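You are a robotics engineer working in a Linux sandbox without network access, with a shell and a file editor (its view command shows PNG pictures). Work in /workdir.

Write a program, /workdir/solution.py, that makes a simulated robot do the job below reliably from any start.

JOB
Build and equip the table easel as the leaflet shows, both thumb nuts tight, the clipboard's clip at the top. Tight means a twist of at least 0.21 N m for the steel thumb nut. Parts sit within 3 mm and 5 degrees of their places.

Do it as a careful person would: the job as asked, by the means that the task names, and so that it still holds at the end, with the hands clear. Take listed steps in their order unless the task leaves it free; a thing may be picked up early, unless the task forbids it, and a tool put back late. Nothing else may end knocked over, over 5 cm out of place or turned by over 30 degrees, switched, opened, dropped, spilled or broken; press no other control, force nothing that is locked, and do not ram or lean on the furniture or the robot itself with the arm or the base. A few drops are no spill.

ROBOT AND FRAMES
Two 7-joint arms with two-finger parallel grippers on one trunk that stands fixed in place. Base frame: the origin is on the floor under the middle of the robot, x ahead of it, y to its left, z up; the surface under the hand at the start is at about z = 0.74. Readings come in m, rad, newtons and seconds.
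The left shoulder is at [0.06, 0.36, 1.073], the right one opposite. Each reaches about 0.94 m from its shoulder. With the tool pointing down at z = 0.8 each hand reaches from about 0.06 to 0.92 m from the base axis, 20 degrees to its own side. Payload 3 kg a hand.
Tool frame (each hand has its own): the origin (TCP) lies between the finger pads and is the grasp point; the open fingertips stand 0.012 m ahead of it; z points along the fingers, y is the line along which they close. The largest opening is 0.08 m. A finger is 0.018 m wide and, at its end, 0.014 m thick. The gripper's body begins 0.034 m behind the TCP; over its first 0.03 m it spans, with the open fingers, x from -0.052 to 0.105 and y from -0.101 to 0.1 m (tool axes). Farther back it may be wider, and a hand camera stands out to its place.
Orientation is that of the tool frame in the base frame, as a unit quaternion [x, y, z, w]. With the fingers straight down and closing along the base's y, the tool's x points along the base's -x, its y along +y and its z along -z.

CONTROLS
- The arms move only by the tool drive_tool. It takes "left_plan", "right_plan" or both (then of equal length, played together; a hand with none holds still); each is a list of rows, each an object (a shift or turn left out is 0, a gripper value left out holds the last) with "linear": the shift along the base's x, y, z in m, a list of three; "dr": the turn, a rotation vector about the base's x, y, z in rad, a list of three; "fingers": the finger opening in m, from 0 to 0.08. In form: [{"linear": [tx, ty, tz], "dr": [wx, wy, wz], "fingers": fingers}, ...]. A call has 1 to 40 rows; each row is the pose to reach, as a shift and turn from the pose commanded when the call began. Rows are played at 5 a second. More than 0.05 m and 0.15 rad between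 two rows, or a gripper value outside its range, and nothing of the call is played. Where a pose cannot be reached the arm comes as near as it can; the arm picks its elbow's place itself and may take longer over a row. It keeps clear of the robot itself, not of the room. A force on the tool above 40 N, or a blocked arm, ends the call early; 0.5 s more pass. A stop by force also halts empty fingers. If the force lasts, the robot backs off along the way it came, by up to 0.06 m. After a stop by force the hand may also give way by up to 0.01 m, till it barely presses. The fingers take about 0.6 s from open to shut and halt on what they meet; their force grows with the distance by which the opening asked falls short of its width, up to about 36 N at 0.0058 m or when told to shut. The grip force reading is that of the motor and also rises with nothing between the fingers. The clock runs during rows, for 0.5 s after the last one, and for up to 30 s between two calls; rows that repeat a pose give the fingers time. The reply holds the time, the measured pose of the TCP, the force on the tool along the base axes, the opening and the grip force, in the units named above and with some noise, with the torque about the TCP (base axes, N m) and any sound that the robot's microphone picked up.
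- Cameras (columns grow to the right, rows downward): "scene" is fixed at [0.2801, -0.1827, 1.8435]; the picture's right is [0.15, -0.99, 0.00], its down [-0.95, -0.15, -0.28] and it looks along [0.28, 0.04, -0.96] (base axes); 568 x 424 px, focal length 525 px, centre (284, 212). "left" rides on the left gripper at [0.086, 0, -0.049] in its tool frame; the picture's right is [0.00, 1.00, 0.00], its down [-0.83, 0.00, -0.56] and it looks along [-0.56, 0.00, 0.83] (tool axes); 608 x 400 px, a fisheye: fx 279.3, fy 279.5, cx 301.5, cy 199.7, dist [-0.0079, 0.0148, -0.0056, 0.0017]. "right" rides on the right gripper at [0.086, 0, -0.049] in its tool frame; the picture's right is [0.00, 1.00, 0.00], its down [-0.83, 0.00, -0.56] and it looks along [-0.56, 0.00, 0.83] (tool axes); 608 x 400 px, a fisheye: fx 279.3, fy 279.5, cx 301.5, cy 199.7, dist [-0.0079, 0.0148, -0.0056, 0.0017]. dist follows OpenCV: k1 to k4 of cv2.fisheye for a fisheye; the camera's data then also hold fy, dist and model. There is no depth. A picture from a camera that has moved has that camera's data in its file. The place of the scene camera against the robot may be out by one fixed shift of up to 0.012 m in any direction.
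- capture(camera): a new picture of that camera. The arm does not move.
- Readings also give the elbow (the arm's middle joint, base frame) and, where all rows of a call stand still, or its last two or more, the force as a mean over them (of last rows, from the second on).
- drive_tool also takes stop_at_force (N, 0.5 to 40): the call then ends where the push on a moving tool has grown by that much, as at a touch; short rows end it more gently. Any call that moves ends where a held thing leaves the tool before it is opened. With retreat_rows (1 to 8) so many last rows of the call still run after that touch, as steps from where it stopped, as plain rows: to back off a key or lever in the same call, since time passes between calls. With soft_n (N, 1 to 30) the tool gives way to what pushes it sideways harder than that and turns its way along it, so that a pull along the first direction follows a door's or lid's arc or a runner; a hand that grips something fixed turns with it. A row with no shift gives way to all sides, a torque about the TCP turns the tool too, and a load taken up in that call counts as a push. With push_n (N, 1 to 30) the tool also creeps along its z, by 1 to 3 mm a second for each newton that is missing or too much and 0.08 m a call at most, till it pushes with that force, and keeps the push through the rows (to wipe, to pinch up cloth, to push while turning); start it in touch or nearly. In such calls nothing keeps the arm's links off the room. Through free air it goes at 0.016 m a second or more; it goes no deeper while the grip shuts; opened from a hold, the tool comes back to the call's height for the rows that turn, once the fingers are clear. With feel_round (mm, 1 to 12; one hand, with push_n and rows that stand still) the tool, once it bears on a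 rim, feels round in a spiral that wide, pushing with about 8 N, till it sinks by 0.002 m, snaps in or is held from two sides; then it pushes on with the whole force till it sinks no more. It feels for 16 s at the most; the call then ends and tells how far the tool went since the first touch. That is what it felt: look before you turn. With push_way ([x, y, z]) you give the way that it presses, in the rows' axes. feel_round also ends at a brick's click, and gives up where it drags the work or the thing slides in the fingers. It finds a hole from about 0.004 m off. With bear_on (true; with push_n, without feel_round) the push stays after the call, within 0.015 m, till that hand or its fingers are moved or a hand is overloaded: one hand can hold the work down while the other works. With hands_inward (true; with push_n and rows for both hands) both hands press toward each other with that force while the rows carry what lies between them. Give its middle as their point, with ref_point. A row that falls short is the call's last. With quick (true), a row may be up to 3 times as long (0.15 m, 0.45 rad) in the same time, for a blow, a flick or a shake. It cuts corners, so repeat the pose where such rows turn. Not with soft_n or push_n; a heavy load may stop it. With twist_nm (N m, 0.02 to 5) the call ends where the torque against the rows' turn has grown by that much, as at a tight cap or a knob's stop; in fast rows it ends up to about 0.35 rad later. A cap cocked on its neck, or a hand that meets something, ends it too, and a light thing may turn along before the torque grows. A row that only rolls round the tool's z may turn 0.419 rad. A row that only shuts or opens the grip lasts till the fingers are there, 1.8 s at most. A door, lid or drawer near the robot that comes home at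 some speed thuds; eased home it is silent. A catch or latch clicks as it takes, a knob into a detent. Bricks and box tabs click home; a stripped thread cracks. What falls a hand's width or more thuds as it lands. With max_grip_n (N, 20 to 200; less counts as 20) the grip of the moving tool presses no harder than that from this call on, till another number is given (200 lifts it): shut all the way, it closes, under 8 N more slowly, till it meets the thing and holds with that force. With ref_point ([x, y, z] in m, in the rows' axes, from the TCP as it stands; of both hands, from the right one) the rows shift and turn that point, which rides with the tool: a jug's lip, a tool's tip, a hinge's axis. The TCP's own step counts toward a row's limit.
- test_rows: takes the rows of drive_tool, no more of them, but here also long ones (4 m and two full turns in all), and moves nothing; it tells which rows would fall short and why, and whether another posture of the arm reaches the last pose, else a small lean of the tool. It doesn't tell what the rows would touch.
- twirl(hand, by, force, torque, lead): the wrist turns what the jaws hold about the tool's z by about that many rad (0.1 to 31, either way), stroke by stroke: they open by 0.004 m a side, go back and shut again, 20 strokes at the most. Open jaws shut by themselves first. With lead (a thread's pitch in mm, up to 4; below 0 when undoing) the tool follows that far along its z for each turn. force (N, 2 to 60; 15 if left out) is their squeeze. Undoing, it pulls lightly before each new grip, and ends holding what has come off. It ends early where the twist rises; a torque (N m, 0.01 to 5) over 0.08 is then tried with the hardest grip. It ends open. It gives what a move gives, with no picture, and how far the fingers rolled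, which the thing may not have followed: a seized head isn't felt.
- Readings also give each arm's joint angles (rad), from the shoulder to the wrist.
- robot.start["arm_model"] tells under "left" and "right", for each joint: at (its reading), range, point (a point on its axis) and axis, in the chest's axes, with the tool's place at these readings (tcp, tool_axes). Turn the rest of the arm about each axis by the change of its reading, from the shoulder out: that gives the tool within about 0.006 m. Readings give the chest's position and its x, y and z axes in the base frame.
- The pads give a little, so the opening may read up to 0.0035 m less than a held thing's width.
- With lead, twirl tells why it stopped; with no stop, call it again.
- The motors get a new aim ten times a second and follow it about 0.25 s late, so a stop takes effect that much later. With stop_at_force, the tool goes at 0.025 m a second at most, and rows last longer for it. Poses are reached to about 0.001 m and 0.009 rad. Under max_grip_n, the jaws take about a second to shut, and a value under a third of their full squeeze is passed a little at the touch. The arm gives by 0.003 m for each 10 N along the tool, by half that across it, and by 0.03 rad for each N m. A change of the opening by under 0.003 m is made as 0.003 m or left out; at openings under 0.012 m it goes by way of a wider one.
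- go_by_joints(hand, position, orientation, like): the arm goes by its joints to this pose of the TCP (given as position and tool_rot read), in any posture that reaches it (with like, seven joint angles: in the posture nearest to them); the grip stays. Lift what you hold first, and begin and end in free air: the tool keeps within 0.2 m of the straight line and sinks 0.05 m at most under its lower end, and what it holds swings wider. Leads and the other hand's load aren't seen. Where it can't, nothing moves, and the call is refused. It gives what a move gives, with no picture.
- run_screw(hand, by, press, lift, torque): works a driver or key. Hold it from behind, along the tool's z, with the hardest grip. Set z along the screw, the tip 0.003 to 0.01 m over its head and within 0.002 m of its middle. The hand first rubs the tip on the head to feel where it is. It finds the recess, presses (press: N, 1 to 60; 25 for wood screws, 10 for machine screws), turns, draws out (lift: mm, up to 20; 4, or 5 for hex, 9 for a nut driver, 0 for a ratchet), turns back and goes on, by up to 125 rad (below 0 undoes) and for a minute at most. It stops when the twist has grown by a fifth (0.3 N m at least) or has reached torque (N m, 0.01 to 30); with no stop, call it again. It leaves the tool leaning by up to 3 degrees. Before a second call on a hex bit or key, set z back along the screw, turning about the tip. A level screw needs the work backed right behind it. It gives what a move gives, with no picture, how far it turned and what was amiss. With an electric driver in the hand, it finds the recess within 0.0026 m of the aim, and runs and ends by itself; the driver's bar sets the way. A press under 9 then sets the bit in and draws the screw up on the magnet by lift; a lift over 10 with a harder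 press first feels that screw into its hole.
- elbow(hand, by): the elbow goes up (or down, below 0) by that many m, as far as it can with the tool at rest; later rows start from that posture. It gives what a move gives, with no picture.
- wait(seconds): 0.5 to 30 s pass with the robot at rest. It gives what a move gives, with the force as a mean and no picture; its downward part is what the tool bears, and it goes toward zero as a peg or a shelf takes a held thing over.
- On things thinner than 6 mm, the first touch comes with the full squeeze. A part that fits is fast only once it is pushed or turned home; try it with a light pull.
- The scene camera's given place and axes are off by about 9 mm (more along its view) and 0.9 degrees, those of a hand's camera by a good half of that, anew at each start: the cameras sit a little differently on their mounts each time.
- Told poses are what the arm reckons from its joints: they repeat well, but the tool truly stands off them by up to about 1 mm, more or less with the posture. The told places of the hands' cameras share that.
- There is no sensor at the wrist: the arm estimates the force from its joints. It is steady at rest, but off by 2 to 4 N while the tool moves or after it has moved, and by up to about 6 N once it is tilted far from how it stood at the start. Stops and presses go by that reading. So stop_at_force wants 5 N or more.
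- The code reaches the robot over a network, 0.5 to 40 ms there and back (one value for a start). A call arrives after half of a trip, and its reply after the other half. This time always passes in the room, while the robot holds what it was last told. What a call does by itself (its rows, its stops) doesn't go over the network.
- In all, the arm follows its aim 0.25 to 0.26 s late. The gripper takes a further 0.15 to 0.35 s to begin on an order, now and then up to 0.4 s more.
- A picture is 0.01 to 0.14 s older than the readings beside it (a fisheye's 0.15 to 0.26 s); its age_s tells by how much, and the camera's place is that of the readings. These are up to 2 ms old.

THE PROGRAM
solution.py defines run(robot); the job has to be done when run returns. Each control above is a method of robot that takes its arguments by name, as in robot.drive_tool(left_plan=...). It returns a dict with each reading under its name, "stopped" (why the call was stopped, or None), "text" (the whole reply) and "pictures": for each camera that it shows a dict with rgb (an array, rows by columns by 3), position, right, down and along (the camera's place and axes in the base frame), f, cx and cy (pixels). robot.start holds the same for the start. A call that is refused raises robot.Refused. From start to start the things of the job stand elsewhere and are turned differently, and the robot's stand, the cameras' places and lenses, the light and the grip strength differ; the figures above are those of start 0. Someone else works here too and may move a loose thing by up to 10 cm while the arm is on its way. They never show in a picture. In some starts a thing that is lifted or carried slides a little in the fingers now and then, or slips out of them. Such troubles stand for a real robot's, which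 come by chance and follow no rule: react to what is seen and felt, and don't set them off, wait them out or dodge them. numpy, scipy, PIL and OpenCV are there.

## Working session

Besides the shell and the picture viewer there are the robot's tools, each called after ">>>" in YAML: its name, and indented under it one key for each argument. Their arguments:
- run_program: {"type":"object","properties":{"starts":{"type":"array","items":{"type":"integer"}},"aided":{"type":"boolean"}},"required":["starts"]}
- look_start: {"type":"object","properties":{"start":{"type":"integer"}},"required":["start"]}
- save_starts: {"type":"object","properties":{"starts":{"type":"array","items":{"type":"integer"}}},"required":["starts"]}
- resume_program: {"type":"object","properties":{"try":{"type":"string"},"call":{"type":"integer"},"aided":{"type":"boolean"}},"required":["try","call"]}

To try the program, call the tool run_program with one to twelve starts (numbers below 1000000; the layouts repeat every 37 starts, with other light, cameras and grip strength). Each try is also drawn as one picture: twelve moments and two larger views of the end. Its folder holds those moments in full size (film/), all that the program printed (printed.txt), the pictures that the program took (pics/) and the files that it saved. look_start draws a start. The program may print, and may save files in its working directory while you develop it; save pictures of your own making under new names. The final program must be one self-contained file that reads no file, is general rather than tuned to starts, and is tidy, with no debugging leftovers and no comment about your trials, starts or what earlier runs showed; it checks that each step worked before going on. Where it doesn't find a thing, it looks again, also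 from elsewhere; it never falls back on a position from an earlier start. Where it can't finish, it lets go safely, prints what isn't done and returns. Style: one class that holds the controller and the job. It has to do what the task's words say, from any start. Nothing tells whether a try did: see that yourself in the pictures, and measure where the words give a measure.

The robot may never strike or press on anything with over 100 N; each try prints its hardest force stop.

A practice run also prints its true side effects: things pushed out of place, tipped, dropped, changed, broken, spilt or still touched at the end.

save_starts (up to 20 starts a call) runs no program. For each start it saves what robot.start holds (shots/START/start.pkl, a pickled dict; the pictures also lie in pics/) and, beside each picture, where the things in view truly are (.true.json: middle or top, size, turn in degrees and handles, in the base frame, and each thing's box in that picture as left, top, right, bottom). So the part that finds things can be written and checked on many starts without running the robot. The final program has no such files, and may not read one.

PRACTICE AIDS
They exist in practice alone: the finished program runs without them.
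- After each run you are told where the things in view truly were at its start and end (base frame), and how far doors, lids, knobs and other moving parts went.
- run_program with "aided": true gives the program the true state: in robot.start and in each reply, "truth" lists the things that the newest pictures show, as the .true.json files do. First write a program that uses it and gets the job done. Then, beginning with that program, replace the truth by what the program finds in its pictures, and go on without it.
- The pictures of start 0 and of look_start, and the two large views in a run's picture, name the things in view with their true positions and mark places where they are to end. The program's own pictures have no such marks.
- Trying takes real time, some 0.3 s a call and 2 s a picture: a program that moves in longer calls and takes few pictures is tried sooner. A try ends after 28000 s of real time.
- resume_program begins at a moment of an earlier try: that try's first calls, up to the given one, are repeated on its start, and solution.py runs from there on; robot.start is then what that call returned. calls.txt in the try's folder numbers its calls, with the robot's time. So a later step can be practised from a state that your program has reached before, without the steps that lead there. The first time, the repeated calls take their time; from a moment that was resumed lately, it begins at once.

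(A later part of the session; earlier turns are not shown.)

```bash
cd /workdir; ls; wc -l src/*; ls runs | tail -20; cat build.py; cat xd.py; cat ev.sh pr.sh dr.sh
```

```text
ba.py
base.py
build.py
cam.py
corr0.pkl
corr1.pkl
dev.py
devfoot.py
dr.sh
dry.py
e1.py
e10.py
e11.py
e12.py
e13.py
e14.py
e2.py
e3.py
e4.py
e5.py
e9.py
ed.py
ev.sh
fake.py
hv.py
j1.py
j2.py
j3.py
j4.py
lg.py
m_clip.py
m_fing.py
m_hold.py
m_plate.py
m_things.py
metro.py
metro2.py
nuts.py
o4.txt
orth.py
pics
pr.sh
rows.py
rp.py
runs
shots
slips.py
solution.py
src
src_bak1
src_bak2
src_bak3
src_bak4
src_bak5
src_bak6
src_bak7
src_bak8
src_bak9
st.py
start0
stats.py
sv.py
t.py
t1.py
t10.py
t11.py
t12.py
t13.py
t14.py
t15.py
t2.py
t3.py
t4.py
t5.py
t6.py
t7.py
t8.py
t9.py
tab.py
tab2.py
tr.py
v
vt.py
x1.py
x2.py
x3.py
x_survey.py
xd.py
xd2.py
zv.py
   219 src/a_geom.py
   120 src/b_parts.py
   244 src/c_vision.py
   150 src/c_vision2.py
   130 src/d_arm.py
   104 src/d_grips.py
    45 src/d_stances.py
   351 src/e_control.py
   435 src/f_handle.py
   365 src/g_arrange.py
   139 src/h_job.py
  2302 total
031_start39
031_start42
031_start44
031_start50
031_start58
031_start88
032_start42
033_start42
034_start10
034_start11
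034_start12
034_start17
034_start18
034_start19
034_start22
034_start23
034_start24
034_start26
034_start27
034_start8
import sys,glob,base64
fs=sorted(glob.glob('/workdir/src/*.py')); src=''
for f in fs:
    t=open(f).read().rstrip()+'\n'
    src+=t if not src else ('\n' if t.startswith('    ') else '\n\n')+t
for f in sys.argv[1:]:
    if f.endswith('.pkl'): src+='\nSTATE=%r\n'%base64.b64encode(open(f,'rb').read()).decode()
    else: src+=open(f).read()
open('/workdir/solution.py','w').write(src); compile(src,'solution.py','exec'); print(src.count('\n'),'lines')
DROPS=('cheek','cheek','bar','nut','slat','slat','ledge','peg','clipboard','tape','yellow cup','blue cup','washer')
SEED=5
def run(robot):
    Dev(robot).run()
#!/bin/bash
# ev.sh RUN [from to]: main events
./pr.sh $1 ${2:-0} ${3:-99999} | grep "trouble\|shelve\|drag\|way \|felt\|SOUND\|giving\|REACH\|^== .*[kpre] TRUE\|^== .*nut" | sed 's/TRUE.*//; s/\[\[.*//; s/cpu=[0-9]* //; s/felt \(\[[^]]*\]\).*/felt \1/' | cut -c1-110 | uniq | tr '\n' ';' | sed 's/;== /; /g; s/  */ /g'; echo
#!/bin/bash
# pr.sh RUN [from] [to] [all]
d=$(ls -d runs/$1 runs/$1* 2>/dev/null | head -1); f=$d/trace.txt; [ -f $f ] || f=$d/printed.txt
awk -v a=${2:-0} -v b=${3:-99999} '{ if (match($0,/\[[0-9]+\]/)) n=substr($0,RSTART+1,RLENGTH-2)+0; if (n>=a && n<=b) print }' $f | if [ -z "$4" ]; then grep -v '^   \[[0-9]*\] [a-z ]* sup \(0\.[789]\|1\.\)' | grep -v 'torque grew\|sank and bears\|^chest\|^the .* tool went' | grep -v '\] \(error\|after\|turned\|seated\|sits\) '; else cat; fi | sed 's/; the commanded pose.*//; s/doubt.*//; s/  */ /g' | cut -c1-170
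#!/bin/bash
# dr.sh [flags] -- starts
fl=""; while [[ "$1" == -* ]]; do fl="$fl $1"; shift; done
export OMP_NUM_THREADS=1 OPENBLAS_NUM_THREADS=1
printf "%s\n" "$@" | xargs -P 2 -I{} sh -c "python dry.py $fl {} > v/d{}.txt 2>&1"
for i in "$@"; do cat v/d$i.txt | uniq | sed 's/  */ /g' | cut -c1-600; done
```

```bash
cd /workdir; cat src/h_job.py src/g_arrange.py
```

```text
    # ------------------------------------------------------------ the job

    def is_done(self, joint):
        return bool(self.mounted(joint.name)) and (joint.kind != "nut" or joint.name in self.tight)

    def hampers(self, thing, seat):
        """Whether a loose thing lies on the plate where it is in the way of another of its kind."""
        return thing.seat is not None and (thing.kind not in ROUND or norm((thing.T - seat)[:2, 3]) < 0.035)

    def advance(self, joint):
        """Takes the next step toward a joint: the joint itself, or whatever it needs first."""
        while self.doubted and not any(arm.load for arm in self.arms):
            thing = self.doubted.pop()
            self.verify(thing, thing.joint, [])
        self.find_missing()
        things, seat = self.loose(joint.kind) or self.mounted(joint.name), self.seat_of(joint)
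        things = [thing for thing in things if self.hampers(thing, seat)] or things
        held = [arm.load for arm in self.arms if arm.load]

        def servable():
            return self.plan(things[0], self.seat_of(joint), self.seat_of(joint), without=self.mounted(joint.name))

        def direct():
            return [plan for plan in (self.plan(thing, self.seat_of(joint)) for thing in things) if plan]

        if held:
            held[0].tries += 1
            plan = held[0].kind == joint.kind and held[0].tries < 3 and not self.doubted and self.plan(held[0], seat)
            return self.mount(joint, plan) if plan else self.put_away(held[0])
        for thing in self.loose(joint.kind):
            if norm((thing.T - seat)[:3, 3]) < 8 * MM and self.misfit(thing, joint) < 0.8:
                return self.verify(thing, joint, [])
        for thing in self.things if joint.hosts and joint.kind != "clipboard" else []:
            if thing.kind == "clipboard" and thing.seat is not None:
                return self.put_away(thing)
        if joint.kind in ("slat", CUPS[0]) and self.restored.count(joint.kind) < 2 and self.plate_offset(self.stand) > 3 * MM:
            self.restored.append(joint.kind)
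            return self.restore_plate()
        if self.rescue(joint):
            return None
        if joint.kind in ("bar", "washer", "nut") and self.overreach(joint, self.plate) > 0.705 or not servable():
            return self.bring_in_reach(joint, servable)
        if self.mounted(joint.name):
            return self.tighten(self.mounted(joint.name)[0])
        plans = direct()
        if plans:
            return self.mount(joint, min(plans, key=lambda plan: plan.cost))
        grippable = [thing for thing in things if self.plan(thing, thing.T)]
        if any(thing.kind == "cheek" and thing.T[2, 2] < 0.7 and self.right_cheek(thing, seat) or self.relay(thing, seat)
               for thing in grippable):
            return None
        if any(self.unblock(thing) for thing in things if not any(thing is other for other in grippable)):
            return None
        if not grippable and self.plate_offset(self.stand) > 0.02:
            return self.restore_plate()
        arms = [arm for arm in self.arms if any(self.plan(thing, thing.T, arms=[arm]) for thing in grippable)]
        return self.bring_in_reach(joint, direct, arms)

    def put_away(self, thing):
        """Sets a thing down anywhere free."""
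        if not self.shelve(thing, self.arms, lambda spot: True):
            raise RuntimeError(f"there is no place for the {thing.kind}")

    def recover(self):
        """After a failed step: notes what has left the fingers, draws the hands back and looks for the plate if it has gone."""
        for arm in self.arms:
            if not arm.parked:
                self.drive(arm, [arm.aimed] * 3)
                if arm.load:
                    try:
                        self.measure_load(arm, self.look(arm))
                    except RuntimeError:
                        self.put_away(arm.load)
                cramped = self.gap(arm, arm.tool, arm.opening, self.solids()) < 4 * MM
                if (self.astray or cramped) and (arm.tool - self.stand)[2, 3] < 0.17:
                    self.go(arm, shift(z=0.07 if self.astray else 0.03) @ arm.tool, stride=8 * MM)
        if self.astray:
            self.measure_easel(self.look_at(apply(self.plate, (0, -0.04, 0)), 0.3, unlike=self.astray[1:]), 0.1)

    def persist(self, step, finished, patience=10):
        """Repeats a step till it has done its work, recovering from each failure."""
        failures = 0
        for _ in range(5 * patience):
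            if finished():
                return
            try:
                if failures:
                    self.recover()
                step()
            except (RuntimeError, self.robot.Refused) as trouble:
                print("trouble:", trouble)
                failures += 1
                if failures >= patience:
                    break
        raise RuntimeError("a step failed too often")

    def inspect(self):
        """Looks at the finished easel and checks the parts that lie in the open."""
        views = []
        for target in ((0.02, -0.13, 0.03), (-0.02, 0.02, 0.08)):
            views.insert(0, self.look_at(apply(self.plate, target), 0.22, unlike=[view.T[:3, 2] for view in views]))
            self.measure_easel(views[0])
        for thing in self.mounted():
            if thing.kind in ("peg", "clipboard", "tape", *CUPS):
                self.verify(thing, thing.joint, showing(views, apply(thing.T, middle_of(thing.kind)), self.solids(thing)))
        self.checked = True

    def next_joint(self):
        return next((joint for joint in JOINTS if not self.is_done(joint)), None)

    def finish(self):
        """Lets go of whatever is held and takes both hands away."""
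        for arm in self.arms:
            for step in (self.recover, lambda: arm.load and self.put_away(arm.load), lambda: self.park(arm)):
                try:
                    step()
                except (RuntimeError, self.robot.Refused) as trouble:
                    print("trouble:", trouble)

    def run(self):
        try:
            self.persist(self.find_kit, lambda: self.ready, 3)
            for _ in range(len(JOINTS) + 16):
                joint = self.next_joint()
                if joint:
                    self.persist(lambda: self.advance(joint), lambda: self.next_joint() is not joint)
                    self.trace("DONE", joint.name)
                else:
                    self.persist(self.inspect, lambda: self.checked or self.next_joint(), 3)
        except (RuntimeError, self.robot.Refused) as trouble:
            print("giving up:", trouble)
        if self.ready:
            self.finish()
        undone = [joint.name for joint in JOINTS if not self.is_done(joint)]
        print("not done: " + ", ".join(undone) if undone else "The easel is built and equipped.")


def run(robot):
    EaselJob(robot).run()
    # ------------------------------------------------------------ making room

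    def above(self, level, *without):
        """The solids that rise above a level of the stand, given in millimetres."""
        return [s for s in self.solids(*without) if s.corners[:, 2].max() > self.stand[2, 3] + (level + 2.5) * MM]

    def loose(self, *kinds):
        return [thing for thing in self.things if not thing.joint and thing.kind in kinds]

    def rests(self, thing):
        """The free ones among the places that are set aside for a thing."""
        poses = [self.stand @ T for kind, T in RACKED + RESTS if kind == thing.kind]
        return [T for T in poses if distance(thing.kind, shift(z=2 * MM) @ T, self.solids(thing)) > 0.2 * MM]

    def spots(self, thing, keep_off=(), on_plate=True):
        """Free places for a thing, as pairs of its pose and the room round it."""
        model = SHAPES[thing.kind]
        if thing.kind in ("cheek", "clipboard"):
            return [(T, 0.03) for T in self.rests(thing)] + [(thing.origin, 0.0) for arm in self.arms if arm.load is thing]
        rim = np.vstack([model.edges[:, :3], [(0, 0, 0)]]) * (1, 1, 0)
        half = np.abs(rim).max(0) / MM + 4
        home = moved(self.stand, PLATE.solids[:1])
        fields = [(self.stand, MAT, (-210, 130), (-487, 412), home + list(keep_off))]
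        if thing.kind not in ROUND:
            fields.append((self.stand, -6, (-100, 125), (247 - half[1], 287 + half[1]), keep_off))
        elif on_plate:
            holes = [box((-71, 71), (y - 7, y + 7), (0, 1)) for y in (-70, 70)] + [box((-104, 24), (-190, -138), (0, 1))]
            fields.append((self.plate, 0, (-112, 70), (-198, 122), moved(self.plate, holes)))
        found = []
        for frame, level, xs, ys, extra in fields:
            places = grid(np.arange(xs[0] + half[0], xs[1] - half[0], 12), np.arange(ys[0] + half[1], ys[1] - half[1], 12), [level]) * MM
            room = room_around(frame, self.above(level, thing) + list(extra))(places[:, None] + rim).min(1)
            inside = np.minimum(places[:, :2] / MM - (xs[0], ys[0]) - half[:2], (xs[1], ys[1]) - half[:2] - places[:, :2] / MM).min(1)
            found += [(frame @ pose(at), min(gap, 0.035, (20 + edge) * MM)) for at, gap, edge in zip(places, room, inside) if gap > 8 * MM]
        return found

    def stretch(self, arms, kind, poses):
        """How far the nearest of the arms has to stretch for its plainest grip on a part at each of the poses."""
        grip = min(GRIPS[kind], key=lambda grip: grip.cost)
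        return np.min([posture(arm, poses @ grip.T).stretch for arm in arms], 0)

    def shelve(self, thing, takers, accept, keep_off=(), on_plate=True):
        """Moves a thing to a free spot that passes a test, within easy reach of one of the takers.  Tells whether it did.

        It ends upright if it can, else on its side.
        """
        givers = [arm for arm in self.arms if arm.load is thing] or [arm for arm in self.arms if self.plan(thing, thing.T, arms=[arm])]
        spots = self.spots(thing, keep_off, on_plate)
        if not givers or not spots:
            return False
        poses = np.array([T for T, _ in spots])
        costs = norm((poses - thing.T)[:, :2, 3], axis=1) - 8 * np.array([room for _, room in spots])
        costs += sum(8 * np.maximum(self.stretch(arms, thing.kind, poses) - 0.65, 0) for arms in (givers, takers))
        for tilts in SETTLING.get(thing.kind, [(0, 0)]) if thing.T[2, 2] < 0.95 else [(0, 0)]:
            cost = costs.copy()
            for heading in np.arange(32 if any(tilts) else 16) * 135 * DEG:
                spot = rest = best = poses[cost.argmin()]
                cost[norm((poses - best)[:, :2, 3], axis=1) < 0.03] += 10
                if any(tilts):
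                    spot, rest = (resting(thing.kind, turn(z=heading) @ turn(y=a * DEG), best[:3, 3], best[2, 3]) for a in tilts)
                plan = self.plan(thing, spot, arms=givers)
                if plan and accept(rest):
                    self.trace("shelve", thing.kind, plan.arm.name, mm(inv(self.stand) @ spot), mm(plan.grip.T @ DOWN), rest)
                    self.set_down(plan)
                    return True
        return False

    def relay(self, thing, seat):
        """Sets a thing down where and how a hand can take it to its seat; a nut on its side, where it can be righted.

        Failing that it goes to where both hands can take it.
        """
        def handy(rest):
            if thing.kind == "nut" and rest[2, 2] < 0.5:
                middle = apply(rest, middle_of("nut"))
                leaning = (resting("nut", turn(z=a) @ turn(y=24 * DEG), middle, middle[2] - 13.8 * MM) for a in np.arange(4) * np.pi / 2)
                return any(self.plan(thing, goal, rest) for goal in leaning)
            rolls = grid(*[(-3 * MM, 3 * MM)] * 2, [0]) if rest[2, 2] < 0.5 else np.zeros((1, 3))
            return all(self.plan(thing, seat, pose(roll) @ rest) for roll in rolls)

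        def in_the_open(rest):
            return all(self.plan(thing, rest, rest, [arm]) for arm in self.arms)

        return (self.shelve(thing, [arm for arm in self.arms if self.plan(thing, seat, seat, [arm])] or self.arms, handy)
                or not in_the_open(thing.T) and self.shelve(thing, self.arms, in_the_open))

    def drag(self, thing):
        """Draws a thing toward where it can be gripped, as far as one hold goes.  Tells whether it did.

        One that can roll is drawn along its axis rather.
        """
        solids, holds, middle = self.solids(thing), drags_for(thing), apply(thing.T, middle_of(thing.kind))
        headings = [np.pi] if thing.kind in DRAGS else np.arange(0, 360, 22.5) * DEG
        rolls = thing.kind in ROUND and abs(thing.T[2, 2]) < 0.9
        for length, heading in grid(np.arange(0.02, 0.18, 0.015), headings) if holds else []:
            way = length * self.stand[:3, :3] @ (np.cos(heading), np.sin(heading), 0)
            stages = [pose(share * way + 2 * MM * UP) for share in np.linspace(0, 1, 8)]
            if rolls and abs(way @ thing.T[:3, 1]) > 0.025 or any(distance(thing.kind, T @ thing.T, solids) < 0.3 * MM for T in stages[1:]):
                continue
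            if thing.kind in ROUND and abs(floor_under(middle + way, solids, 0) - floor_under(middle, solids, 0)) > 2 * MM:
                continue
            if not all(self.plan(thing, T, T) for T in (pose(share * way) @ thing.T for share in (0.75, 1))):
                continue
            for count in (8, 6, 4):
                grasp = self.hold_for(thing, holds, stages[:count], solids)
                if grasp:
                    self.trace("drag", thing.kind, grasp[0].name, way * (count - 1) / 7, mm(grasp[1].T @ DOWN))
                    self.pull(*grasp, thing, way * (count - 1) / 7)
                    return True
        return False

    def hold_for(self, thing, holds, stages, solids):
        """The hand and the one of the holds with which a thing is best dragged through some shifts, or None."""
        own = moved(shift(z=-MM) @ thing.T, SHAPES[thing.kind].solids)
        options = [(strain(arm, np.array(stages) @ thing.T @ hold.T).max() + 0.3 * hold.cost, arm, hold)
                   for arm in self.arms for hold in holds]
        for cost, arm, hold in sorted(options, key=lambda option: option[0]):
            if np.isfinite(cost) and all(leeway(arm, T @ thing.T @ hold.T, hold.width, solids + moved(T, own)) >= 0 for T in stages):
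                return arm, hold
        return None

    def pull(self, arm, hold, thing, way):
        """Pinches a thing or presses on it, and slides it along a way."""
        self.approach(arm, thing, hold.T, 0.03)
        self.go(arm, thing.T @ hold.T @ shift(z=-0.008), stride=8 * MM, rest=4, fingers=hold.width)
        if hold.width:
            self.creep(arm, thing.T @ hold.T)
            self.set_fingers(arm, 0, max_grip_n=20)
            start = shift(z=1.5 * MM) @ arm.tool
        else:
            start = shift(z=-2.5 * MM) @ thing.T @ hold.T
        self.go(arm, start, pose(way) @ start, stride=4 * MM)
        if hold.width:
            self.release(arm, hold.width)
        else:
            self.go(arm, shift(z=0.03) @ arm.tool, stride=8 * MM)
            self.set_fingers(arm, 0.03)
        self.lay(thing, pose(way) @ thing.T)
        self.check_place(thing, arm)

    def unblock(self, thing):
        """Makes a thing grippable: drags it clear or moves a neighbour away.  Tells whether it did."""
        if self.drag(thing):
            return True
        around = moved(thing.T, [cylinder(35, (0, 1))])
        for other in sorted(self.loose(*ROUND, "bar", "slat"), key=lambda other: norm((other.T - thing.T)[:3, 3]))[:6]:
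            def helps(*spots):
                added = [Record(kind=other.kind, T=spot, seat=None, joint=None) for spot in spots]
                return self.supposing(self.plate, lambda: self.plan(thing, thing.T, without=[other]), added)

            if other is not thing and helps() and self.shelve(other, self.arms, helps, around, on_plate=False):
                return True
        return False

    def stand_up(self, peg):
        """Stands a lying peg on the end of an empty holder, beside which the hand can come down flat.

        The peg may have to be relaid first.  Tells whether it was moved.
        """
        for rest in self.rests(peg)[:1]:
            plan = self.plan(peg, rest)
            if not plan:
                return self.relay(peg, rest) if self.plan(peg, peg.T) else self.unblock(peg)
            self.trace("shelve", "peg up", plan.arm.name, mm(inv(self.stand) @ rest), mm(plan.grip.T @ DOWN), rest)
            self.set_down(plan)
            return True
        return False

    def right_cheek(self, cheek, seat):
        """Has one hand lift a lying cheek by its tail and tilt it, so that the other can take its faces.  Tells whether it did."""
        options = []
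        for giver, taker in (self.arms, self.arms[::-1]):
            for x, y, slew, flip in grid((0.48, 0.58), (-0.1, 0, 0.1), (-0.4, 0, 0.4), (0, np.pi)):
                meeting = shift(x, y, self.stand[2, 3] + 0.18) @ turn(z=slew) @ turn(x=giver.side * 45 * DEG) @ turn(z=flip)
                give = self.plan(cheek, meeting, arms=[giver])
                for toll, goal in enumerate([seat] + self.rests(cheek)[:1]) if give else []:
                    take = self.plan(cheek, goal, meeting, [taker], beside=moved(meeting @ give.grip.T, HAND_ROOM))
                    if take:
                        options.append((give.cost + take.cost + 2 * toll + abs(y) + abs(slew) / 4, give, take))
        if options:
            self.hand_over(*min(options, key=lambda option: option[0])[1:])
        return bool(options)

    def hand_over(self, give, take):
        """Picks a thing with one hand and passes it to the other; the hand that is left empty goes aside."""
        giver, taker, thing = give.arm, take.arm, give.thing
        self.trace("handover", giver.name, mm(give.goal), mm(give.grip.T @ DOWN), mm(take.grip.T @ DOWN))
        self.pick(give)
        self.travel(giver, self.aim(giver, give.goal))
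        self.measure_load(giver, self.look(giver))
        self.follow(taker, thing.T @ take.grip.T @ shift(z=-0.08), take.jaws)
        self.go(taker, thing.T @ take.grip.T @ shift(z=-0.04), stride=0.01, rest=3)
        seen = self.measure_thing(thing, [self.look(taker)], (3, 3, 2, 2, 2, 2), least=0.5)
        thing.in_hand = inv(giver.tool) @ thing.T
        leaver = giver if seen and self.grasp(take) else taker
        self.release(leaver, 0.03)
        self.go(leaver, leaver.tool @ shift(z=-0.04), stride=0.015)
        self.park(leaver)
        if leaver is taker:
            raise RuntimeError(f"the {thing.kind} wasn't taken over")
        self.measure_load(taker, self.look(taker), fresh=True)

    def rescue(self, joint):
        """Moves a peg that lies, hangs on an edge or rides on a loose slat, or a thing that the joint's part would shut in.

        Tells whether it did.
        """
        def grippable(thing, spot, joints):
            parts = [Record(kind=one.kind, T=self.seat_of(one), seat=None, joint=None) for one in joints]
            return self.supposing(self.plate, lambda: self.plan(thing, spot, spot), parts)

        pegs = self.loose("peg")
        if joint.kind != "cheek" and any(self.stand_up(peg) for peg in pegs if peg.T[2, 2] < 0.5):
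            return True
        things = [peg for peg in pegs if peg.T[2, 2] > 0.98 and peg.T[2, 3] - floor_under(peg.T[:3, 3], self.solids(peg), 0.012) > 3 * MM]
        if joint.kind == "slat":
            things += [peg for peg in pegs if (peg.T - self.plate)[2, 3] > 0.025]
        if joint.hosts and joint.kind not in ROUND:
            things += [thing for thing in self.loose(*ROUND) if not grippable(thing, thing.T, [joint])]
        coming = [one for one in JOINTS if one.kind not in ROUND and not self.mounted(one.name)]
        return any(self.shelve(thing, self.arms, lambda spot: grippable(thing, spot, coming), on_plate=False) for thing in things)

    # ------------------------------------------------------------ moving the plate

    def survey_stances(self):
        """For each stance of the plate, what it costs to slide it there and how many loose things lie there."""
        fixed = moved(self.stand, STAND.solids[1:])
        fixed += [s for thing in self.things if thing.seat is None and thing.kind not in ROUND
                  for s in moved(thing.T, SHAPES[thing.kind].solids)]
        rims = np.einsum("...ij,pj->...pi", STANCES[..., :2, :2], PLATE_RIM[:, :2]) + STANCES[..., None, :2, 3]
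        margin = room_around(self.stand, fixed)(rims).min(-1)
        crowd = sum(in_plate_way(STANCES, inv(self.stand) @ thing.T, thing.kind) for thing in self.loose(*ROUND) if thing.seat is None)
        toll = 0.3 + (7 * MM / (margin + 1e-5)) ** 3 + 0.3 * crowd
        borne = np.all((STANCES[..., 0, :] @ PLATE_LOADS.T) > -195 * MM, -1)
        toll[(margin < 2 * MM) | ~borne] = np.inf
        cost = np.full(toll.shape, np.inf)
        cost[nearest_stance(inv(self.stand) @ self.plate)] = 0
        for _ in range(100):
            cost = np.minimum(cost, ndimage.grey_erosion(cost, structure=-STRIDES, mode="constant", cval=np.inf) + toll)
        return Record(cost=cost, crowd=crowd, margin=margin)

    def overreach(self, joint, plates, arms=None):
        """The stretch that a joint asks for with the plate at these poses; the clamp's parts ask for that of the nuts."""
        joints = NUT_JOINTS if joint.kind in ("bar", "washer", "nut") else [joint]
        return np.max([self.stretch(arms or self.arms, one.kind, plates @ one.seat) for one in joints], 0)

    def supposing(self, plate, test, added=()):
        """The result of a test with the plate standing at a pose, and with some things added."""
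        present, things = self.plate, self.things
        self.things = things + list(added)
        self.set_plate(plate)
        result = test()
        self.things = things
        self.set_plate(present)
        return result

    def bring_in_reach(self, joint, accept, arms=None):
        """Slides the plate to the handiest stance in which a joint is within reach and that passes a test."""
        found = self.survey_stances()
        stretch = self.overreach(joint, self.stand @ STANCES, arms)
        score = 0.5 * found.cost + 5 * found.crowd + 40 * norm(STANCES - np.eye(4), axis=(-1, -2)) * (joint.kind == "tape")
        score += 4 * (np.maximum(stretch - 0.68, 0) / 0.01) ** 2 + np.where(found.margin > 6 * MM, 0, np.inf)
        for _ in range(20):
            best = np.unravel_index(score.argmin(), score.shape)
            if not np.isfinite(score[best]):
                break
            score[tuple(slice(max(0, i - 2), i + 3) for i in best)] = np.inf
            if self.supposing(self.stand @ STANCES[best], accept):
                return self.slide_plate(plate_way(found.cost, best, inv(self.stand) @ self.plate))
        raise RuntimeError(f"the {joint.name} is out of reach wherever the plate stands")

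    def plate_offset(self, goal):
        """How far the plate's farthest point is from a goal."""
        return norm((apply(self.plate, PLATE_RIM) - apply(goal, PLATE_RIM))[:, :2], axis=1).max()

    def restore_plate(self):
        cost, home = self.survey_stances().cost, nearest_stance(np.eye(4))
        if not np.isfinite(cost[home]):
            raise RuntimeError("the plate has no way back")
        self.slide_plate(plate_way(cost, home, inv(self.stand) @ self.plate), 1.2 * MM)

    def clear_way(self, way):
        """Moves the loose things out of the plate's way, and washers and nuts to where they can be gripped afterwards."""
        swept = [s for T in way for s in moved(self.stand @ T, PLATE.solids[:1])]
        end = self.stand @ way[-1]
        clamp = [Record(kind=joint.kind, T=end @ joint.seat, seat=None, joint=None) for joint in JOINTS if joint.kind in ("bar", "nut")]

        def grippable(thing, spot):
            probe = Record(kind=thing.kind)
            self.lay(probe, spot)
            later = spot if probe.seat is None else end @ probe.seat
            return self.supposing(end, lambda: self.plan(thing, later, later), clamp)

        for thing in self.loose(*ROUND):
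            needed = thing.kind in ("washer", "nut")
            in_way = thing.seat is None and in_plate_way(way, inv(self.stand) @ thing.T, thing.kind).any()
            if in_way or needed and not grippable(thing, thing.T):
                joint = next(joint for joint in JOINTS if joint.kind == thing.kind and not self.mounted(joint.name))
                takers = [min(self.arms, key=lambda arm: self.stretch([arm], thing.kind, end @ joint.seat))]
                if not self.shelve(thing, takers, lambda spot: grippable(thing, spot), swept, on_plate=needed):
                    if not self.plan(thing, thing.T) and self.unblock(thing):
                        return self.clear_way(way)
                    if in_way:
                        raise RuntimeError(f"the {thing.kind} can't be moved out of the plate's way")
                if self.lost:
                    self.find_missing()
                    return self.clear_way(way)

    def handle_for(self, way):
        """The hand and the grip, in the plate's frame, with which the plate is best slid along a way."""
        holds = [(grip.T, grip) for grip in HANDLES["plate"]]
        holds += [(thing.seat @ grip.T, grip) for thing in self.mounted() for grip in HANDLES.get(thing.kind, ())]
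        plates = self.stand @ way
        options = [(grip.cost / 2 + (wrenching(way, T[:3, 3]) / 0.06) ** 2 + strain(arm, plates @ T).max(), arm, T, grip.width + 0.012)
                   for arm in self.arms for T, grip in holds]
        riders = [thing for thing in self.things if thing.seat is not None]
        own = PLATE.solids[1:] + [s for thing in riders for s in moved(thing.seat, SHAPES[thing.kind].solids)]
        others = [s for thing in self.things if thing.seat is None for s in moved(thing.T, SHAPES[thing.kind].solids)]
        for cost, arm, T, opening in sorted(options, key=lambda option: option[0]):
            if np.isfinite(cost) and all(leeway(arm, P @ T @ shift(z=-back), opening, others + moved(P, own)) >= 0
                                         for P in [*plates[::3], plates[-1]] for back in (0, 0.015, 0.035)):
                self.trace("handle", arm.name, mm(T @ DOWN), round(wrenching(way, T[:3, 3]), 3))
                return arm, T, opening
        raise RuntimeError("the plate can't be taken hold of")

    def slide_plate(self, way, tolerance=4 * MM):
        """Takes hold of the plate and slides it along a way."""
        self.trace("way", len(way), mm(way[-1]))
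        self.clear_way(way)
        arm, handle, opening = self.handle_for(way)
        goals = list(self.stand @ way)
        self.travel(arm, self.plate @ handle @ shift(z=-0.035), opening)
        self.measure_easel(self.look(arm))
        self.go(arm, self.plate @ handle @ shift(z=-0.02), rest=1)
        try:
            if self.creep(arm, self.plate @ handle, 8, 4 * MM) and norm((arm.tool - self.plate @ handle)[:3, 3]) > 2 * MM:
                raise RuntimeError("the hand met something at the plate")
            self.set_fingers(arm, 0, max_grip_n=200)
            self.lead_plate(arm, goals, tolerance)
        except RuntimeError:
            self.doubt_all()
            raise
        finally:
            self.release(arm, opening)
        self.measure_easel(self.look(arm))

    def lead_plate(self, arm, goals, tolerance):
        """Leads the gripped plate through the goals in short stages, measuring it after each, as it turns a little in the grip."""
        height, caught = arm.tool[2, 3], inv(self.plate) @ arm.tool
        reached = stalled = 0
        while stalled < 6:
            self.measure_easel(self.look(arm))
            self.trace("plate", mm(inv(self.stand) @ self.plate), arm.opening, arm.force, arm.moment)
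            offsets, hold = [self.plate_offset(goal) for goal in goals], inv(levelled(self.plate)) @ arm.tool
            if offsets[-1] < tolerance or min(offsets) > 0.025 or abs(yaw_of(hold @ inv(caught))) > 30 * DEG:
                break
            stalled = 0 if np.argmin(offsets) > reached else stalled + 1
            reached = max(reached, np.argmin(offsets))
            tools = [shift(z=height - (goal @ hold)[2, 3]) @ goal @ hold for goal in goals[reached + 1:reached + 4] or goals[-1:]]
            rows = [T for A, B in zip([arm.tool] + tools, tools) for T in between(arm, A, B, 4 * MM, 0.02)]
            arm.aimed = arm.tool    # so the rows keep the push by which the arm has given
            self.drive(arm, rows + rows[-1:] * 2)
            self.set_plate(arm.tool @ inv(hold))
        if self.plate_offset(goals[-1]) > 0.02:
            raise RuntimeError("the plate doesn't follow the hand")
```

```bash
cd /workdir; cat src/d_grips.py src/d_stances.py; cat src/b_parts.py
```

```text
# ---------------------------------------------------------------- grips and seats

def grips(width, spots, headings, leans=range(-36, 37, 6), force=36, cost=0.0, back=0.0):
    """Tool poses in a part's frame.

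    A spot is (x, y, height of the fingertips) in mm; the first is the best.  The TCP stays back from it by so many mm.
    """
    rows = []
    for rank, (x, y, z) in enumerate(spots):
        for heading, lean in grid(headings, leans):
            height = z + (TIP - back) * np.cos(lean * DEG) + 9 * abs(np.sin(lean * DEG))
            rows.append(Record(T=place(x, y, height, heading) @ turn(y=lean * DEG) @ DOWN @ shift(z=-back * MM), force=force,
                               width=width * MM, cost=cost + 0.25 * np.sqrt(rank) + (lean / 24) ** 2))
    return rows


def skew_grips(width, height, depths, leans, force=36):
    """Grips for a round part that lies on its side: the fingertips reach so deep past a point on its axis."""
    return [Record(T=place(0, 0, height, heading) @ turn(y=side * lean * DEG) @ DOWN @ shift(z=(depth - TIP) * MM),
                   force=force, width=width * MM, cost=2 + lean / 45 + (7 - depth) / 4)
            for depth, lean, side, heading in grid(depths, leans, (-1, 1), (0, 180))]


def reframed(T, table):
    """Grips that are given in another frame."""
    return [Record(**{**vars(grip), "T": T @ grip.T}) for grip in table]


def overturned(kind):
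    return about(middle_of(kind), turn(y=np.pi))


ALL_ROUND = np.arange(0, 360, 15)
CHEEK_SPOTS = [(10, 0, 42), (10, 0, 50)]
STRIP_SPOTS = [(0, y, z) for z in (-2, 1) for y in (0, -20, 20, -40, 40)]
TAIL_GRIPS = grips(15.7, [(x, 0, z) for z in (-4.5, -2) for x in (0, 10)], (0, 180), range(-30, 31, 10), cost=1)
GRIPS = {"cheek": grips(12, CHEEK_SPOTS, [180]) + grips(12, CHEEK_SPOTS, [0], cost=0.8)
         + [grip for roll in (-90, 90) for grip in reframed(place(100, 0, 7.85) @ turn(x=roll * DEG), TAIL_GRIPS)],
         "bar": grips(24, STRIP_SPOTS, (-90, 90)),
         "slat": grips(28, STRIP_SPOTS, (-90, 90)),
         "ledge": grips(32, STRIP_SPOTS, (-90, 90)),
         "washer": grips(22, [(0, 0, 0.9)], ALL_ROUND, range(-24, 25, 12)),
         "nut": grips(26.6, [(0, 0, 6.5), (0, 0, 2)], ALL_ROUND, range(-36, 37, 12))
         + skew_grips(26.6, 11.5, (7, 3), (45, 54, 70, 90, 105))
         + reframed(overturned("nut"), grips(26.6, [(0, 0, 0.8)], ALL_ROUND, (-50, 0, 50), back=5)),
         "peg": grips(13.6, [(0, 0, 12), (0, 0, 16)], ALL_ROUND, range(-36, 37, 12))
         + skew_grips(13.6, 17, [-0.7], [45]) + skew_grips(13.6, 18.3, [0.7], [54]) + skew_grips(13.6, 18, [3], [66.5])
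         + skew_grips(13.6, 16, (5.3, 3), (75, 83, 90, 97, 105)),
         "clipboard": grips(9.5, [(58.2, 0, 10)], (-90, 90)) + grips(29, [(58.2, 0, 10)], (0, 180), range(-42, 43, 6), cost=0.5),
         "tape": grips(54, [(0, 0, 3), (0, 0, 8)], ALL_ROUND, range(-24, 25, 12), force=25),
         **{kind: grips(50, [(0, 0, 24), (0, 0, 30)], ALL_ROUND, range(-24, 25, 8), force=20)
            + skew_grips(50, 30, (10, 7), (45, 60, 90), force=25) for kind in CUPS}}
# Tilts at which a part may be let go, each with the tilt at which it then comes to rest.
SETTLING = {"nut": ((0, 0), (24, 0), (90, 90), (108, 90)), "peg": ((0, 0), (90, 90)),
            **{kind: ((0, 0), (24, 0), (90, 90)) for kind in CUPS}}
# Poses to drag a part: the shut fingers press on its top; the ledge is pinched by its lip, however the hand leans.
PRESSES = grips(0, [(0, 0, 0), *ring_points(4.5, 0, 8) / MM], ALL_ROUND, range(-24, 25, 12))
DRAGS = {"clipboard": grips(0, [(x, 0, 4.8) for x in (-10, -25)], (0, 180), range(-48, 49, 6)),
         **{kind: grips(0, [(0, y, z) for y in (0, 20, -20, 42, -42)], (0, 180, -12, 168, 12, 192), range(-48, 49, 6))
            for kind, z in (("bar", 12), ("slat", 10))},
         "ledge": [Record(T=place(-13, y, 26) @ turn(y=-lean * DEG) @ turn(z=heading * DEG) @ DOWN, width=30 * MM,
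                          cost=(lean / 12) ** 2 + abs(y) / 100)
                   for y, lean, heading in grid(steps(110, 22), np.arange(0, 37, 3), (-90, 90))]}
# Grips by which the plate is slid: on the wall between its recesses, or on a cheek.
HANDLES = {"plate": grips(24, [(-40, -164, -10)], (-90, 90), range(-30, 31, 10)),
           "cheek": grips(12, [(-55, 0, 18), (10, 0, 42)], (0, 180), range(-30, 31, 10))}


def drags_for(thing):
    """The holds with which a thing can be dragged as it lies."""
    upright = thing.T[2, 2] > 0.5
    if thing.kind in ("washer", "nut") or thing.kind in ("peg", "cheek") and not upright:
        top = max(apply(thing.T, s.corners)[:, 2].max() for s in SHAPES[thing.kind].solids)
        return reframed(inv(thing.T) @ shift(*apply(thing.T, middle_of(thing.kind))[:2], top), PRESSES)
    return DRAGS.get(thing.kind, []) if upright else []


def alike(kind):
    """The turns that leave a part as it was."""
    angles = ALL_ROUND if kind in ROUND else (0, 180) if kind in ("bar", "slat") else (0,)
    return [place(yaw=a) for a in angles]


def make_joint(name, kind, seat, entry, hosts=()):
    """A part's place in the plate's frame, how far it sinks in there (mm), and the joints that carry it."""
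    return Record(name=name, kind=kind, seat=seat, entry=entry * MM, hosts=hosts)


CHEEKS = ("left cheek", "right cheek")
SIDES = (("left", 1), ("right", -1))
JOINTS = [*(make_joint(f"{name} cheek", "cheek", place(0, 70 * side), 11) for name, side in SIDES),
          make_joint("clamp bar", "bar", place(STUD_X, 0, 16), STUD_TOP - 16),
          *(make_joint(f"{name} washer", "washer", place(STUD_X, STUD_Y * side, 28), STUD_TOP - 28) for name, side in SIDES),
          *(make_joint(f"{name} nut", "nut", place(STUD_X, STUD_Y * side, 39), STUD_TOP - 39) for name, side in SIDES),
          make_joint("middle slat", "slat", on_slope(DOWELS[1]), 7.5, CHEEKS),
          make_joint("top slat", "slat", on_slope(DOWELS[2]), 7.5, CHEEKS),
          make_joint("ledge", "ledge", on_slope(DOWELS[0]), 7.5, CHEEKS),
          *(make_joint(f"{name} peg", "peg", on_slope(DOWELS[2]) @ place(0, 107 * side, 1), 9, ("top slat",)) for name, side in SIDES),
          make_joint("clipboard", "clipboard", on_slope(DOWELS[0]) @ place(62.5, 0, 10), 18, ("ledge",)),
          make_joint("tape", "tape", place(80, -164), 20),
          make_joint("yellow cup", "yellow cup", place(-2, -164, -12), 12),
          make_joint("blue cup", "blue cup", place(-78, -164, -12), 12)]
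NUT_SEAT, NUT_GRIP, PITCH = 33 * MM, 19.5 * MM, 1.0 * MM
NUT_JOINTS = [joint for joint in JOINTS if joint.kind == "nut"]
# ---------------------------------------------------------------- stances of the plate
# Where the studs or the post are out of reach, the plate is slid and turned on the mat for a while.

STANCE_AXES = np.arange(-180, 16, 5), np.arange(-100, 61, 5), np.arange(-5, 91, 2.5)
STANCES = np.array([place(x, y, 0, yaw) for x, y, yaw in grid(*STANCE_AXES)]).reshape(*map(len, STANCE_AXES), 4, 4)
STRIDES = norm(grid(*[(-1, 0, 1)] * 3), axis=1).reshape(3, 3, 3)
PLATE_RIM = rectangle((-112, 124.6), (-198, 122), 0, 8)[:, :3]
# Points of the plate that must stay over the mat, since parts are pressed in there.
PLATE_LOADS = np.array([(x * MM, y * MM, 0, 1) for x, y in ((STUD_X, STUD_Y), (38, 107), (-50, 0), (-40, -164))])


def stance_of(T):
    return np.r_[T[:2, 3] / MM, yaw_of(T) / DEG]


def nearest_stance(T):
    return tuple(np.abs(axis - value).argmin() for axis, value in zip(STANCE_AXES, stance_of(T)))


def in_plate_way(plates, T, kind):
    """For each pose of the plate, whether a round thing at T is too near it."""
    offset = apply(T, middle_of(kind))[:2] - plates[..., :2, 3]
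    local = np.einsum("...ji,...j->...i", plates[..., :2, :2], offset) - PLATE.solids[0].middle[:2]
    outside = np.maximum(np.abs(local) - np.ptp(PLATE_RIM, axis=0)[:2] / 2, 0)
    radius = SHAPES[kind].solids[0].radius if T[2, 2] < 0.99 else np.abs(SHAPES[kind].edges[:, 0]).max()
    return norm(outside, axis=-1) < radius + 7 * MM


def wrenching(way, point):
    """The largest twist that a hand at a point of the plate needs to slide it along a way, for each newton of its friction."""
    centre, spread = np.array([6, -25, 0]) * MM, 0.11
    moves = np.array([untwist(pose(-centre) @ inv(A) @ B @ pose(centre)) for A, B in zip(way, way[1:])])
    forces = unit(moves[:, [0, 1, 5]] * (1, 1, spread))
    return np.abs(spread * forces[:, 2] + np.cross(centre - point, forces * (1, 1, 0))[:, 2]).max()


def plate_way(cost, goal, start):
    """Poses that lead from the start to a stance, down the slope of the cost and smoothed."""
    padded, cells = np.pad(cost, 1, constant_values=np.inf), [np.array(goal)]
    while cost[tuple(cells[-1])] > 0:
        around = padded[tuple(slice(i, i + 3) for i in cells[-1])] + np.where(STRIDES > 0, STRIDES, np.inf)
        cells.append(cells[-1] + np.unravel_index(around.argmin(), around.shape) - 1)
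    way = np.array([[axis[i] for axis, i in zip(STANCE_AXES, cell)] for cell in cells[::-1]])
    way = np.vstack([stance_of(start), ndimage.uniform_filter1d(way, 3, axis=0, mode="nearest")[1:-1], way[-1]])
    return np.array([place(x, y, 0, yaw) for x, y, yaw in way])
# ---------------------------------------------------------------- the kit
# The plate's frame lies on its top in the middle of the easel, x to the rear.  The parts' own
# frames lie in the middle of their undersides.  Figures in this section are millimetres.

SLOPE = 20 * DEG
MAT, TABLE = -16.0, -25.0
STUD_X, STUD_Y, STUD_TOP = 103.0, 35.0, 44.5
DOWELS = (-84.1, -23.9, 38.1)


def place(x=0.0, y=0.0, z=0.0, yaw=0.0):
    return shift(x * MM, y * MM, z * MM) @ turn(z=yaw * DEG)


def on_slope(x):
    """The frame on a cheek's sloping edge."""
    return place(x, 0, 26.6 + (x + 98) * np.tan(SLOPE)) @ turn(y=-SLOPE)


def plate_shape():
    edges = [box_edges((-112, 124.6), (-198, 122), (MAT, 0), 6), circle(15.3, 20, 24, (80, -164))]
    edges += [rectangle((-70.6, 70.6), (y - 6.6, y + 6.6), 0, dark=1) for y in (-70, 70)]
    edges += [circle(26, 0, 36, (x, -164), dark=1) for x in (-78, -2)]
    solids = [box((-112, 124.6), (-198, 122), (MAT, 0)), cylinder(15.3, (0, 20), (80, -164))]
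    solids += [cylinder(3, (0, STUD_TOP), (STUD_X, y)) for y in (-STUD_Y, STUD_Y)]
    rods = [(place(STUD_X, y), 2.9, 0, STUD_TOP - 3) for y in (-STUD_Y, STUD_Y)]
    return shape(solids, edges, rods + [(place(80, -164), 15.3, 0, 18)])


def cheek_shape():
    ridge = [(x, on_slope(x)[2, 3] / MM) for x in (-99, 58.5)]
    profile = [(-70, 0), (-99, 0), *ridge, (58.5, 15.7), (120.5, 15.7), (120.5, 0), (70, 0)]
    edges = [line((a[0], y, a[1]), (b[0], y, b[1])) for a, b in zip(profile, profile[1:]) for y in (-6, 6)]
    edges += [line((x, -6, z), (x, 6, z), 3) for x, z in profile[1:-1]]
    solids = [hull([(x * MM, y * MM, z * MM) for x, z in [(-99, 0), *ridge, (58.5, 0)] for y in (-6, 6)]),
              box((58.5, 120.5), (-6, 6), (0, 15.7)), box((-70, 70), (-6, 6), (-11, 0))]
    for x in DOWELS:
        solids += moved(on_slope(x), [cylinder(3, (0, 7.5))])
        edges.append(moved_edges(on_slope(x), circle(2.8, 7.5, 12)))
    return shape(solids, edges, [(on_slope(x), 3, -0.5, 6.5) for x in DOWELS])


def strip_shape(width, length, height, holes):
    limits = (-width / 2, width / 2), (-length / 2, length / 2), (0, height)
    bores = [circle(radius, height, 12, (0, side * y), dark=1) for y, radius in holes for side in (-1, 1)]
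    return shape([box(*limits)], [box_edges(*limits, 6)] + bores)


def ledge_shape():
    profile = [(-7.5, 10), (16, 10), (16, 0), (-16, 0), (-16, 28), (-7.5, 28)]
    edges = [line((x, -120, z), (x, 120, z), 6) for x, z in profile]
    edges += [outline([(x, y, z) for x, z in profile]) for y in (-120, 120)]
    edges += [circle(3.6, 10, 12, (0, y), dark=1) for y in (-70, 70)]
    return shape([box((-16, 16), (-120, 120), (0, 10)), box((-16, -7.5), (-120, 120), (10, 28))], edges)


def clipboard_shape():
    board = (-70, 70), (-95, 95), (0, 4.8)
    clip = (48.9, 68.2), (-24, 24), (4.8, 7.8)
    handle = (53.5, 63), (-14.5, 14.5), (7.8, 23.6)
    edges = [rectangle((-65.4, 63.5), (-90.5, 90.5), 4.8, 6, dark=-1), rectangle(*clip[:2], 7.8, 3)]
    edges += [line((70, -95, 4.8), (70, 95, 4.8), 6), line((53.5, -14.5, 23.6), (53.5, 14.5, 23.6), 3)]
    for side in (-1, 1):
        edges += [line((-70, 95 * side, 4.8), (70, 95 * side, 4.8), 6), line((53.5, 14.5 * side, 23.6), (63, 14.5 * side, 23.6), 3)]
    return shape([box(*board), box(*clip), box(*handle)], edges)


def ring_shape(radius, bore, height, dark=0):
    return shape([cylinder(radius, (0, height))],
                 [circle(radius, height, 28), circle(radius, 0, 28), circle(bore, height, 16, dark=dark)],
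                 [(np.eye(4), radius, 0, height)])


def nut_shape():
    return shape([cylinder(13.8, (5.3, 16)), cylinder(8, (0, 5.3))],
                 [circle(13.7, 16, 28), circle(13.7, 5.3, 28), circle(3.1, 16, 12, dark=1), circle(8, 0, 16), circle(3.1, 0, 8, dark=1)],
                 [(np.eye(4), 13.7, 5.3, 16), (np.eye(4), 8, 0, 5.3)])


def peg_shape():
    head = hull(np.vstack([ring_points(6.8, 9, 16), ring_points(6.8, 24.2, 16), ring_points(4, 28, 16)]))
    return shape([head, cylinder(3, (0, 9))], [circle(4, 28, 12), circle(6.8, 24.2, 12), circle(6.8, 9, 16)],
                 [(np.eye(4), 6.8, 9, 24.2), (np.eye(4), 3, 0, 9)])


def cup_shape():
    body = hull(np.vstack([ring_points(22, 0, 16), ring_points(25, 4, 16), ring_points(25, 46, 16)]))
    return shape([body], [circle(25, 46, 40), circle(22, 46, 40)], [(np.eye(4), 25, 5, 46)])


def stand_shape():
    """The mat with its rails, holders and peg block, in the frame that the plate has at first."""
    boxes = [((-210, 130), (-487, 412), (TABLE, MAT)), ((-190, -160), (-212, -122), (MAT, -2))]
    boxes += [((-100, 125), (y - 5, y + 5), (MAT, -6)) for y in (232, 322)]
    boxes += [((x - 16, x + 16), (-430, -262), (MAT, 0)) for x in (-155, -85)]
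    boxes += [((-20, 110), (-447, -267), (MAT, -6))]
    bores = [circle(3.7, -2, 12, (-175, y), dark=1) for y in (-142, -192)]
    return shape([box(*b) for b in boxes], [box_edges(*b, 8) for b in boxes] + bores)


PLATE, STAND = plate_shape(), stand_shape()
TABLE_TOP = box((-255, 600), (-700, 900), (TABLE - 40, TABLE))
LEAFLET = joined((place(z=TABLE + 6) @ turn(y=30 * DEG),
                  shape([box((0, 30), (-210, 210), (-6, 297))], [outline([(0, -210, 0), (0, 210, 0), (0, 210, 297), (0, -210, 297)], 8)])))
SHAPES = {"cheek": cheek_shape(), "bar": strip_shape(24, 170, 12, [(35, 3.8)]), "washer": ring_shape(11, 3.35, 5, 1),
          "nut": nut_shape(), "slat": strip_shape(28, 240, 10, [(70, 3.6), (107, 3.4)]), "ledge": ledge_shape(),
          "peg": peg_shape(), "clipboard": clipboard_shape(), "tape": ring_shape(27, 16, 19),
          "yellow cup": cup_shape(), "blue cup": cup_shape(), "leaflet": LEAFLET}
RACKED = [("cheek", place(-85, -346, 0, -90)), ("cheek", place(-155, -346, 0, -90)), ("bar", place(-80, 277, -6)),
          ("slat", place(-20, 277, -6)), ("slat", place(41, 277, -6)), ("ledge", place(105, 277, -6)),
          ("clipboard", place(45, -357, -6))]
RESTS = [("clipboard", place(10, -357, -6)), ("clipboard", place(-120, -355)),
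         ("peg", place(-148, -425)), ("peg", place(-78, -425))]
SKINS = {kind: skin_of(model.solids) for kind, model in SHAPES.items()}


def distance(kind, T, solids, limit=0.012):
    """The least distance between a part at a pose and the solids, up to a limit."""
    corners = apply(inv(T), np.vstack([s.corners for s in solids]))
    return min(clearance(apply(T, SKINS[kind]), solids, limit), clearance(corners, SHAPES[kind].solids, limit))
```

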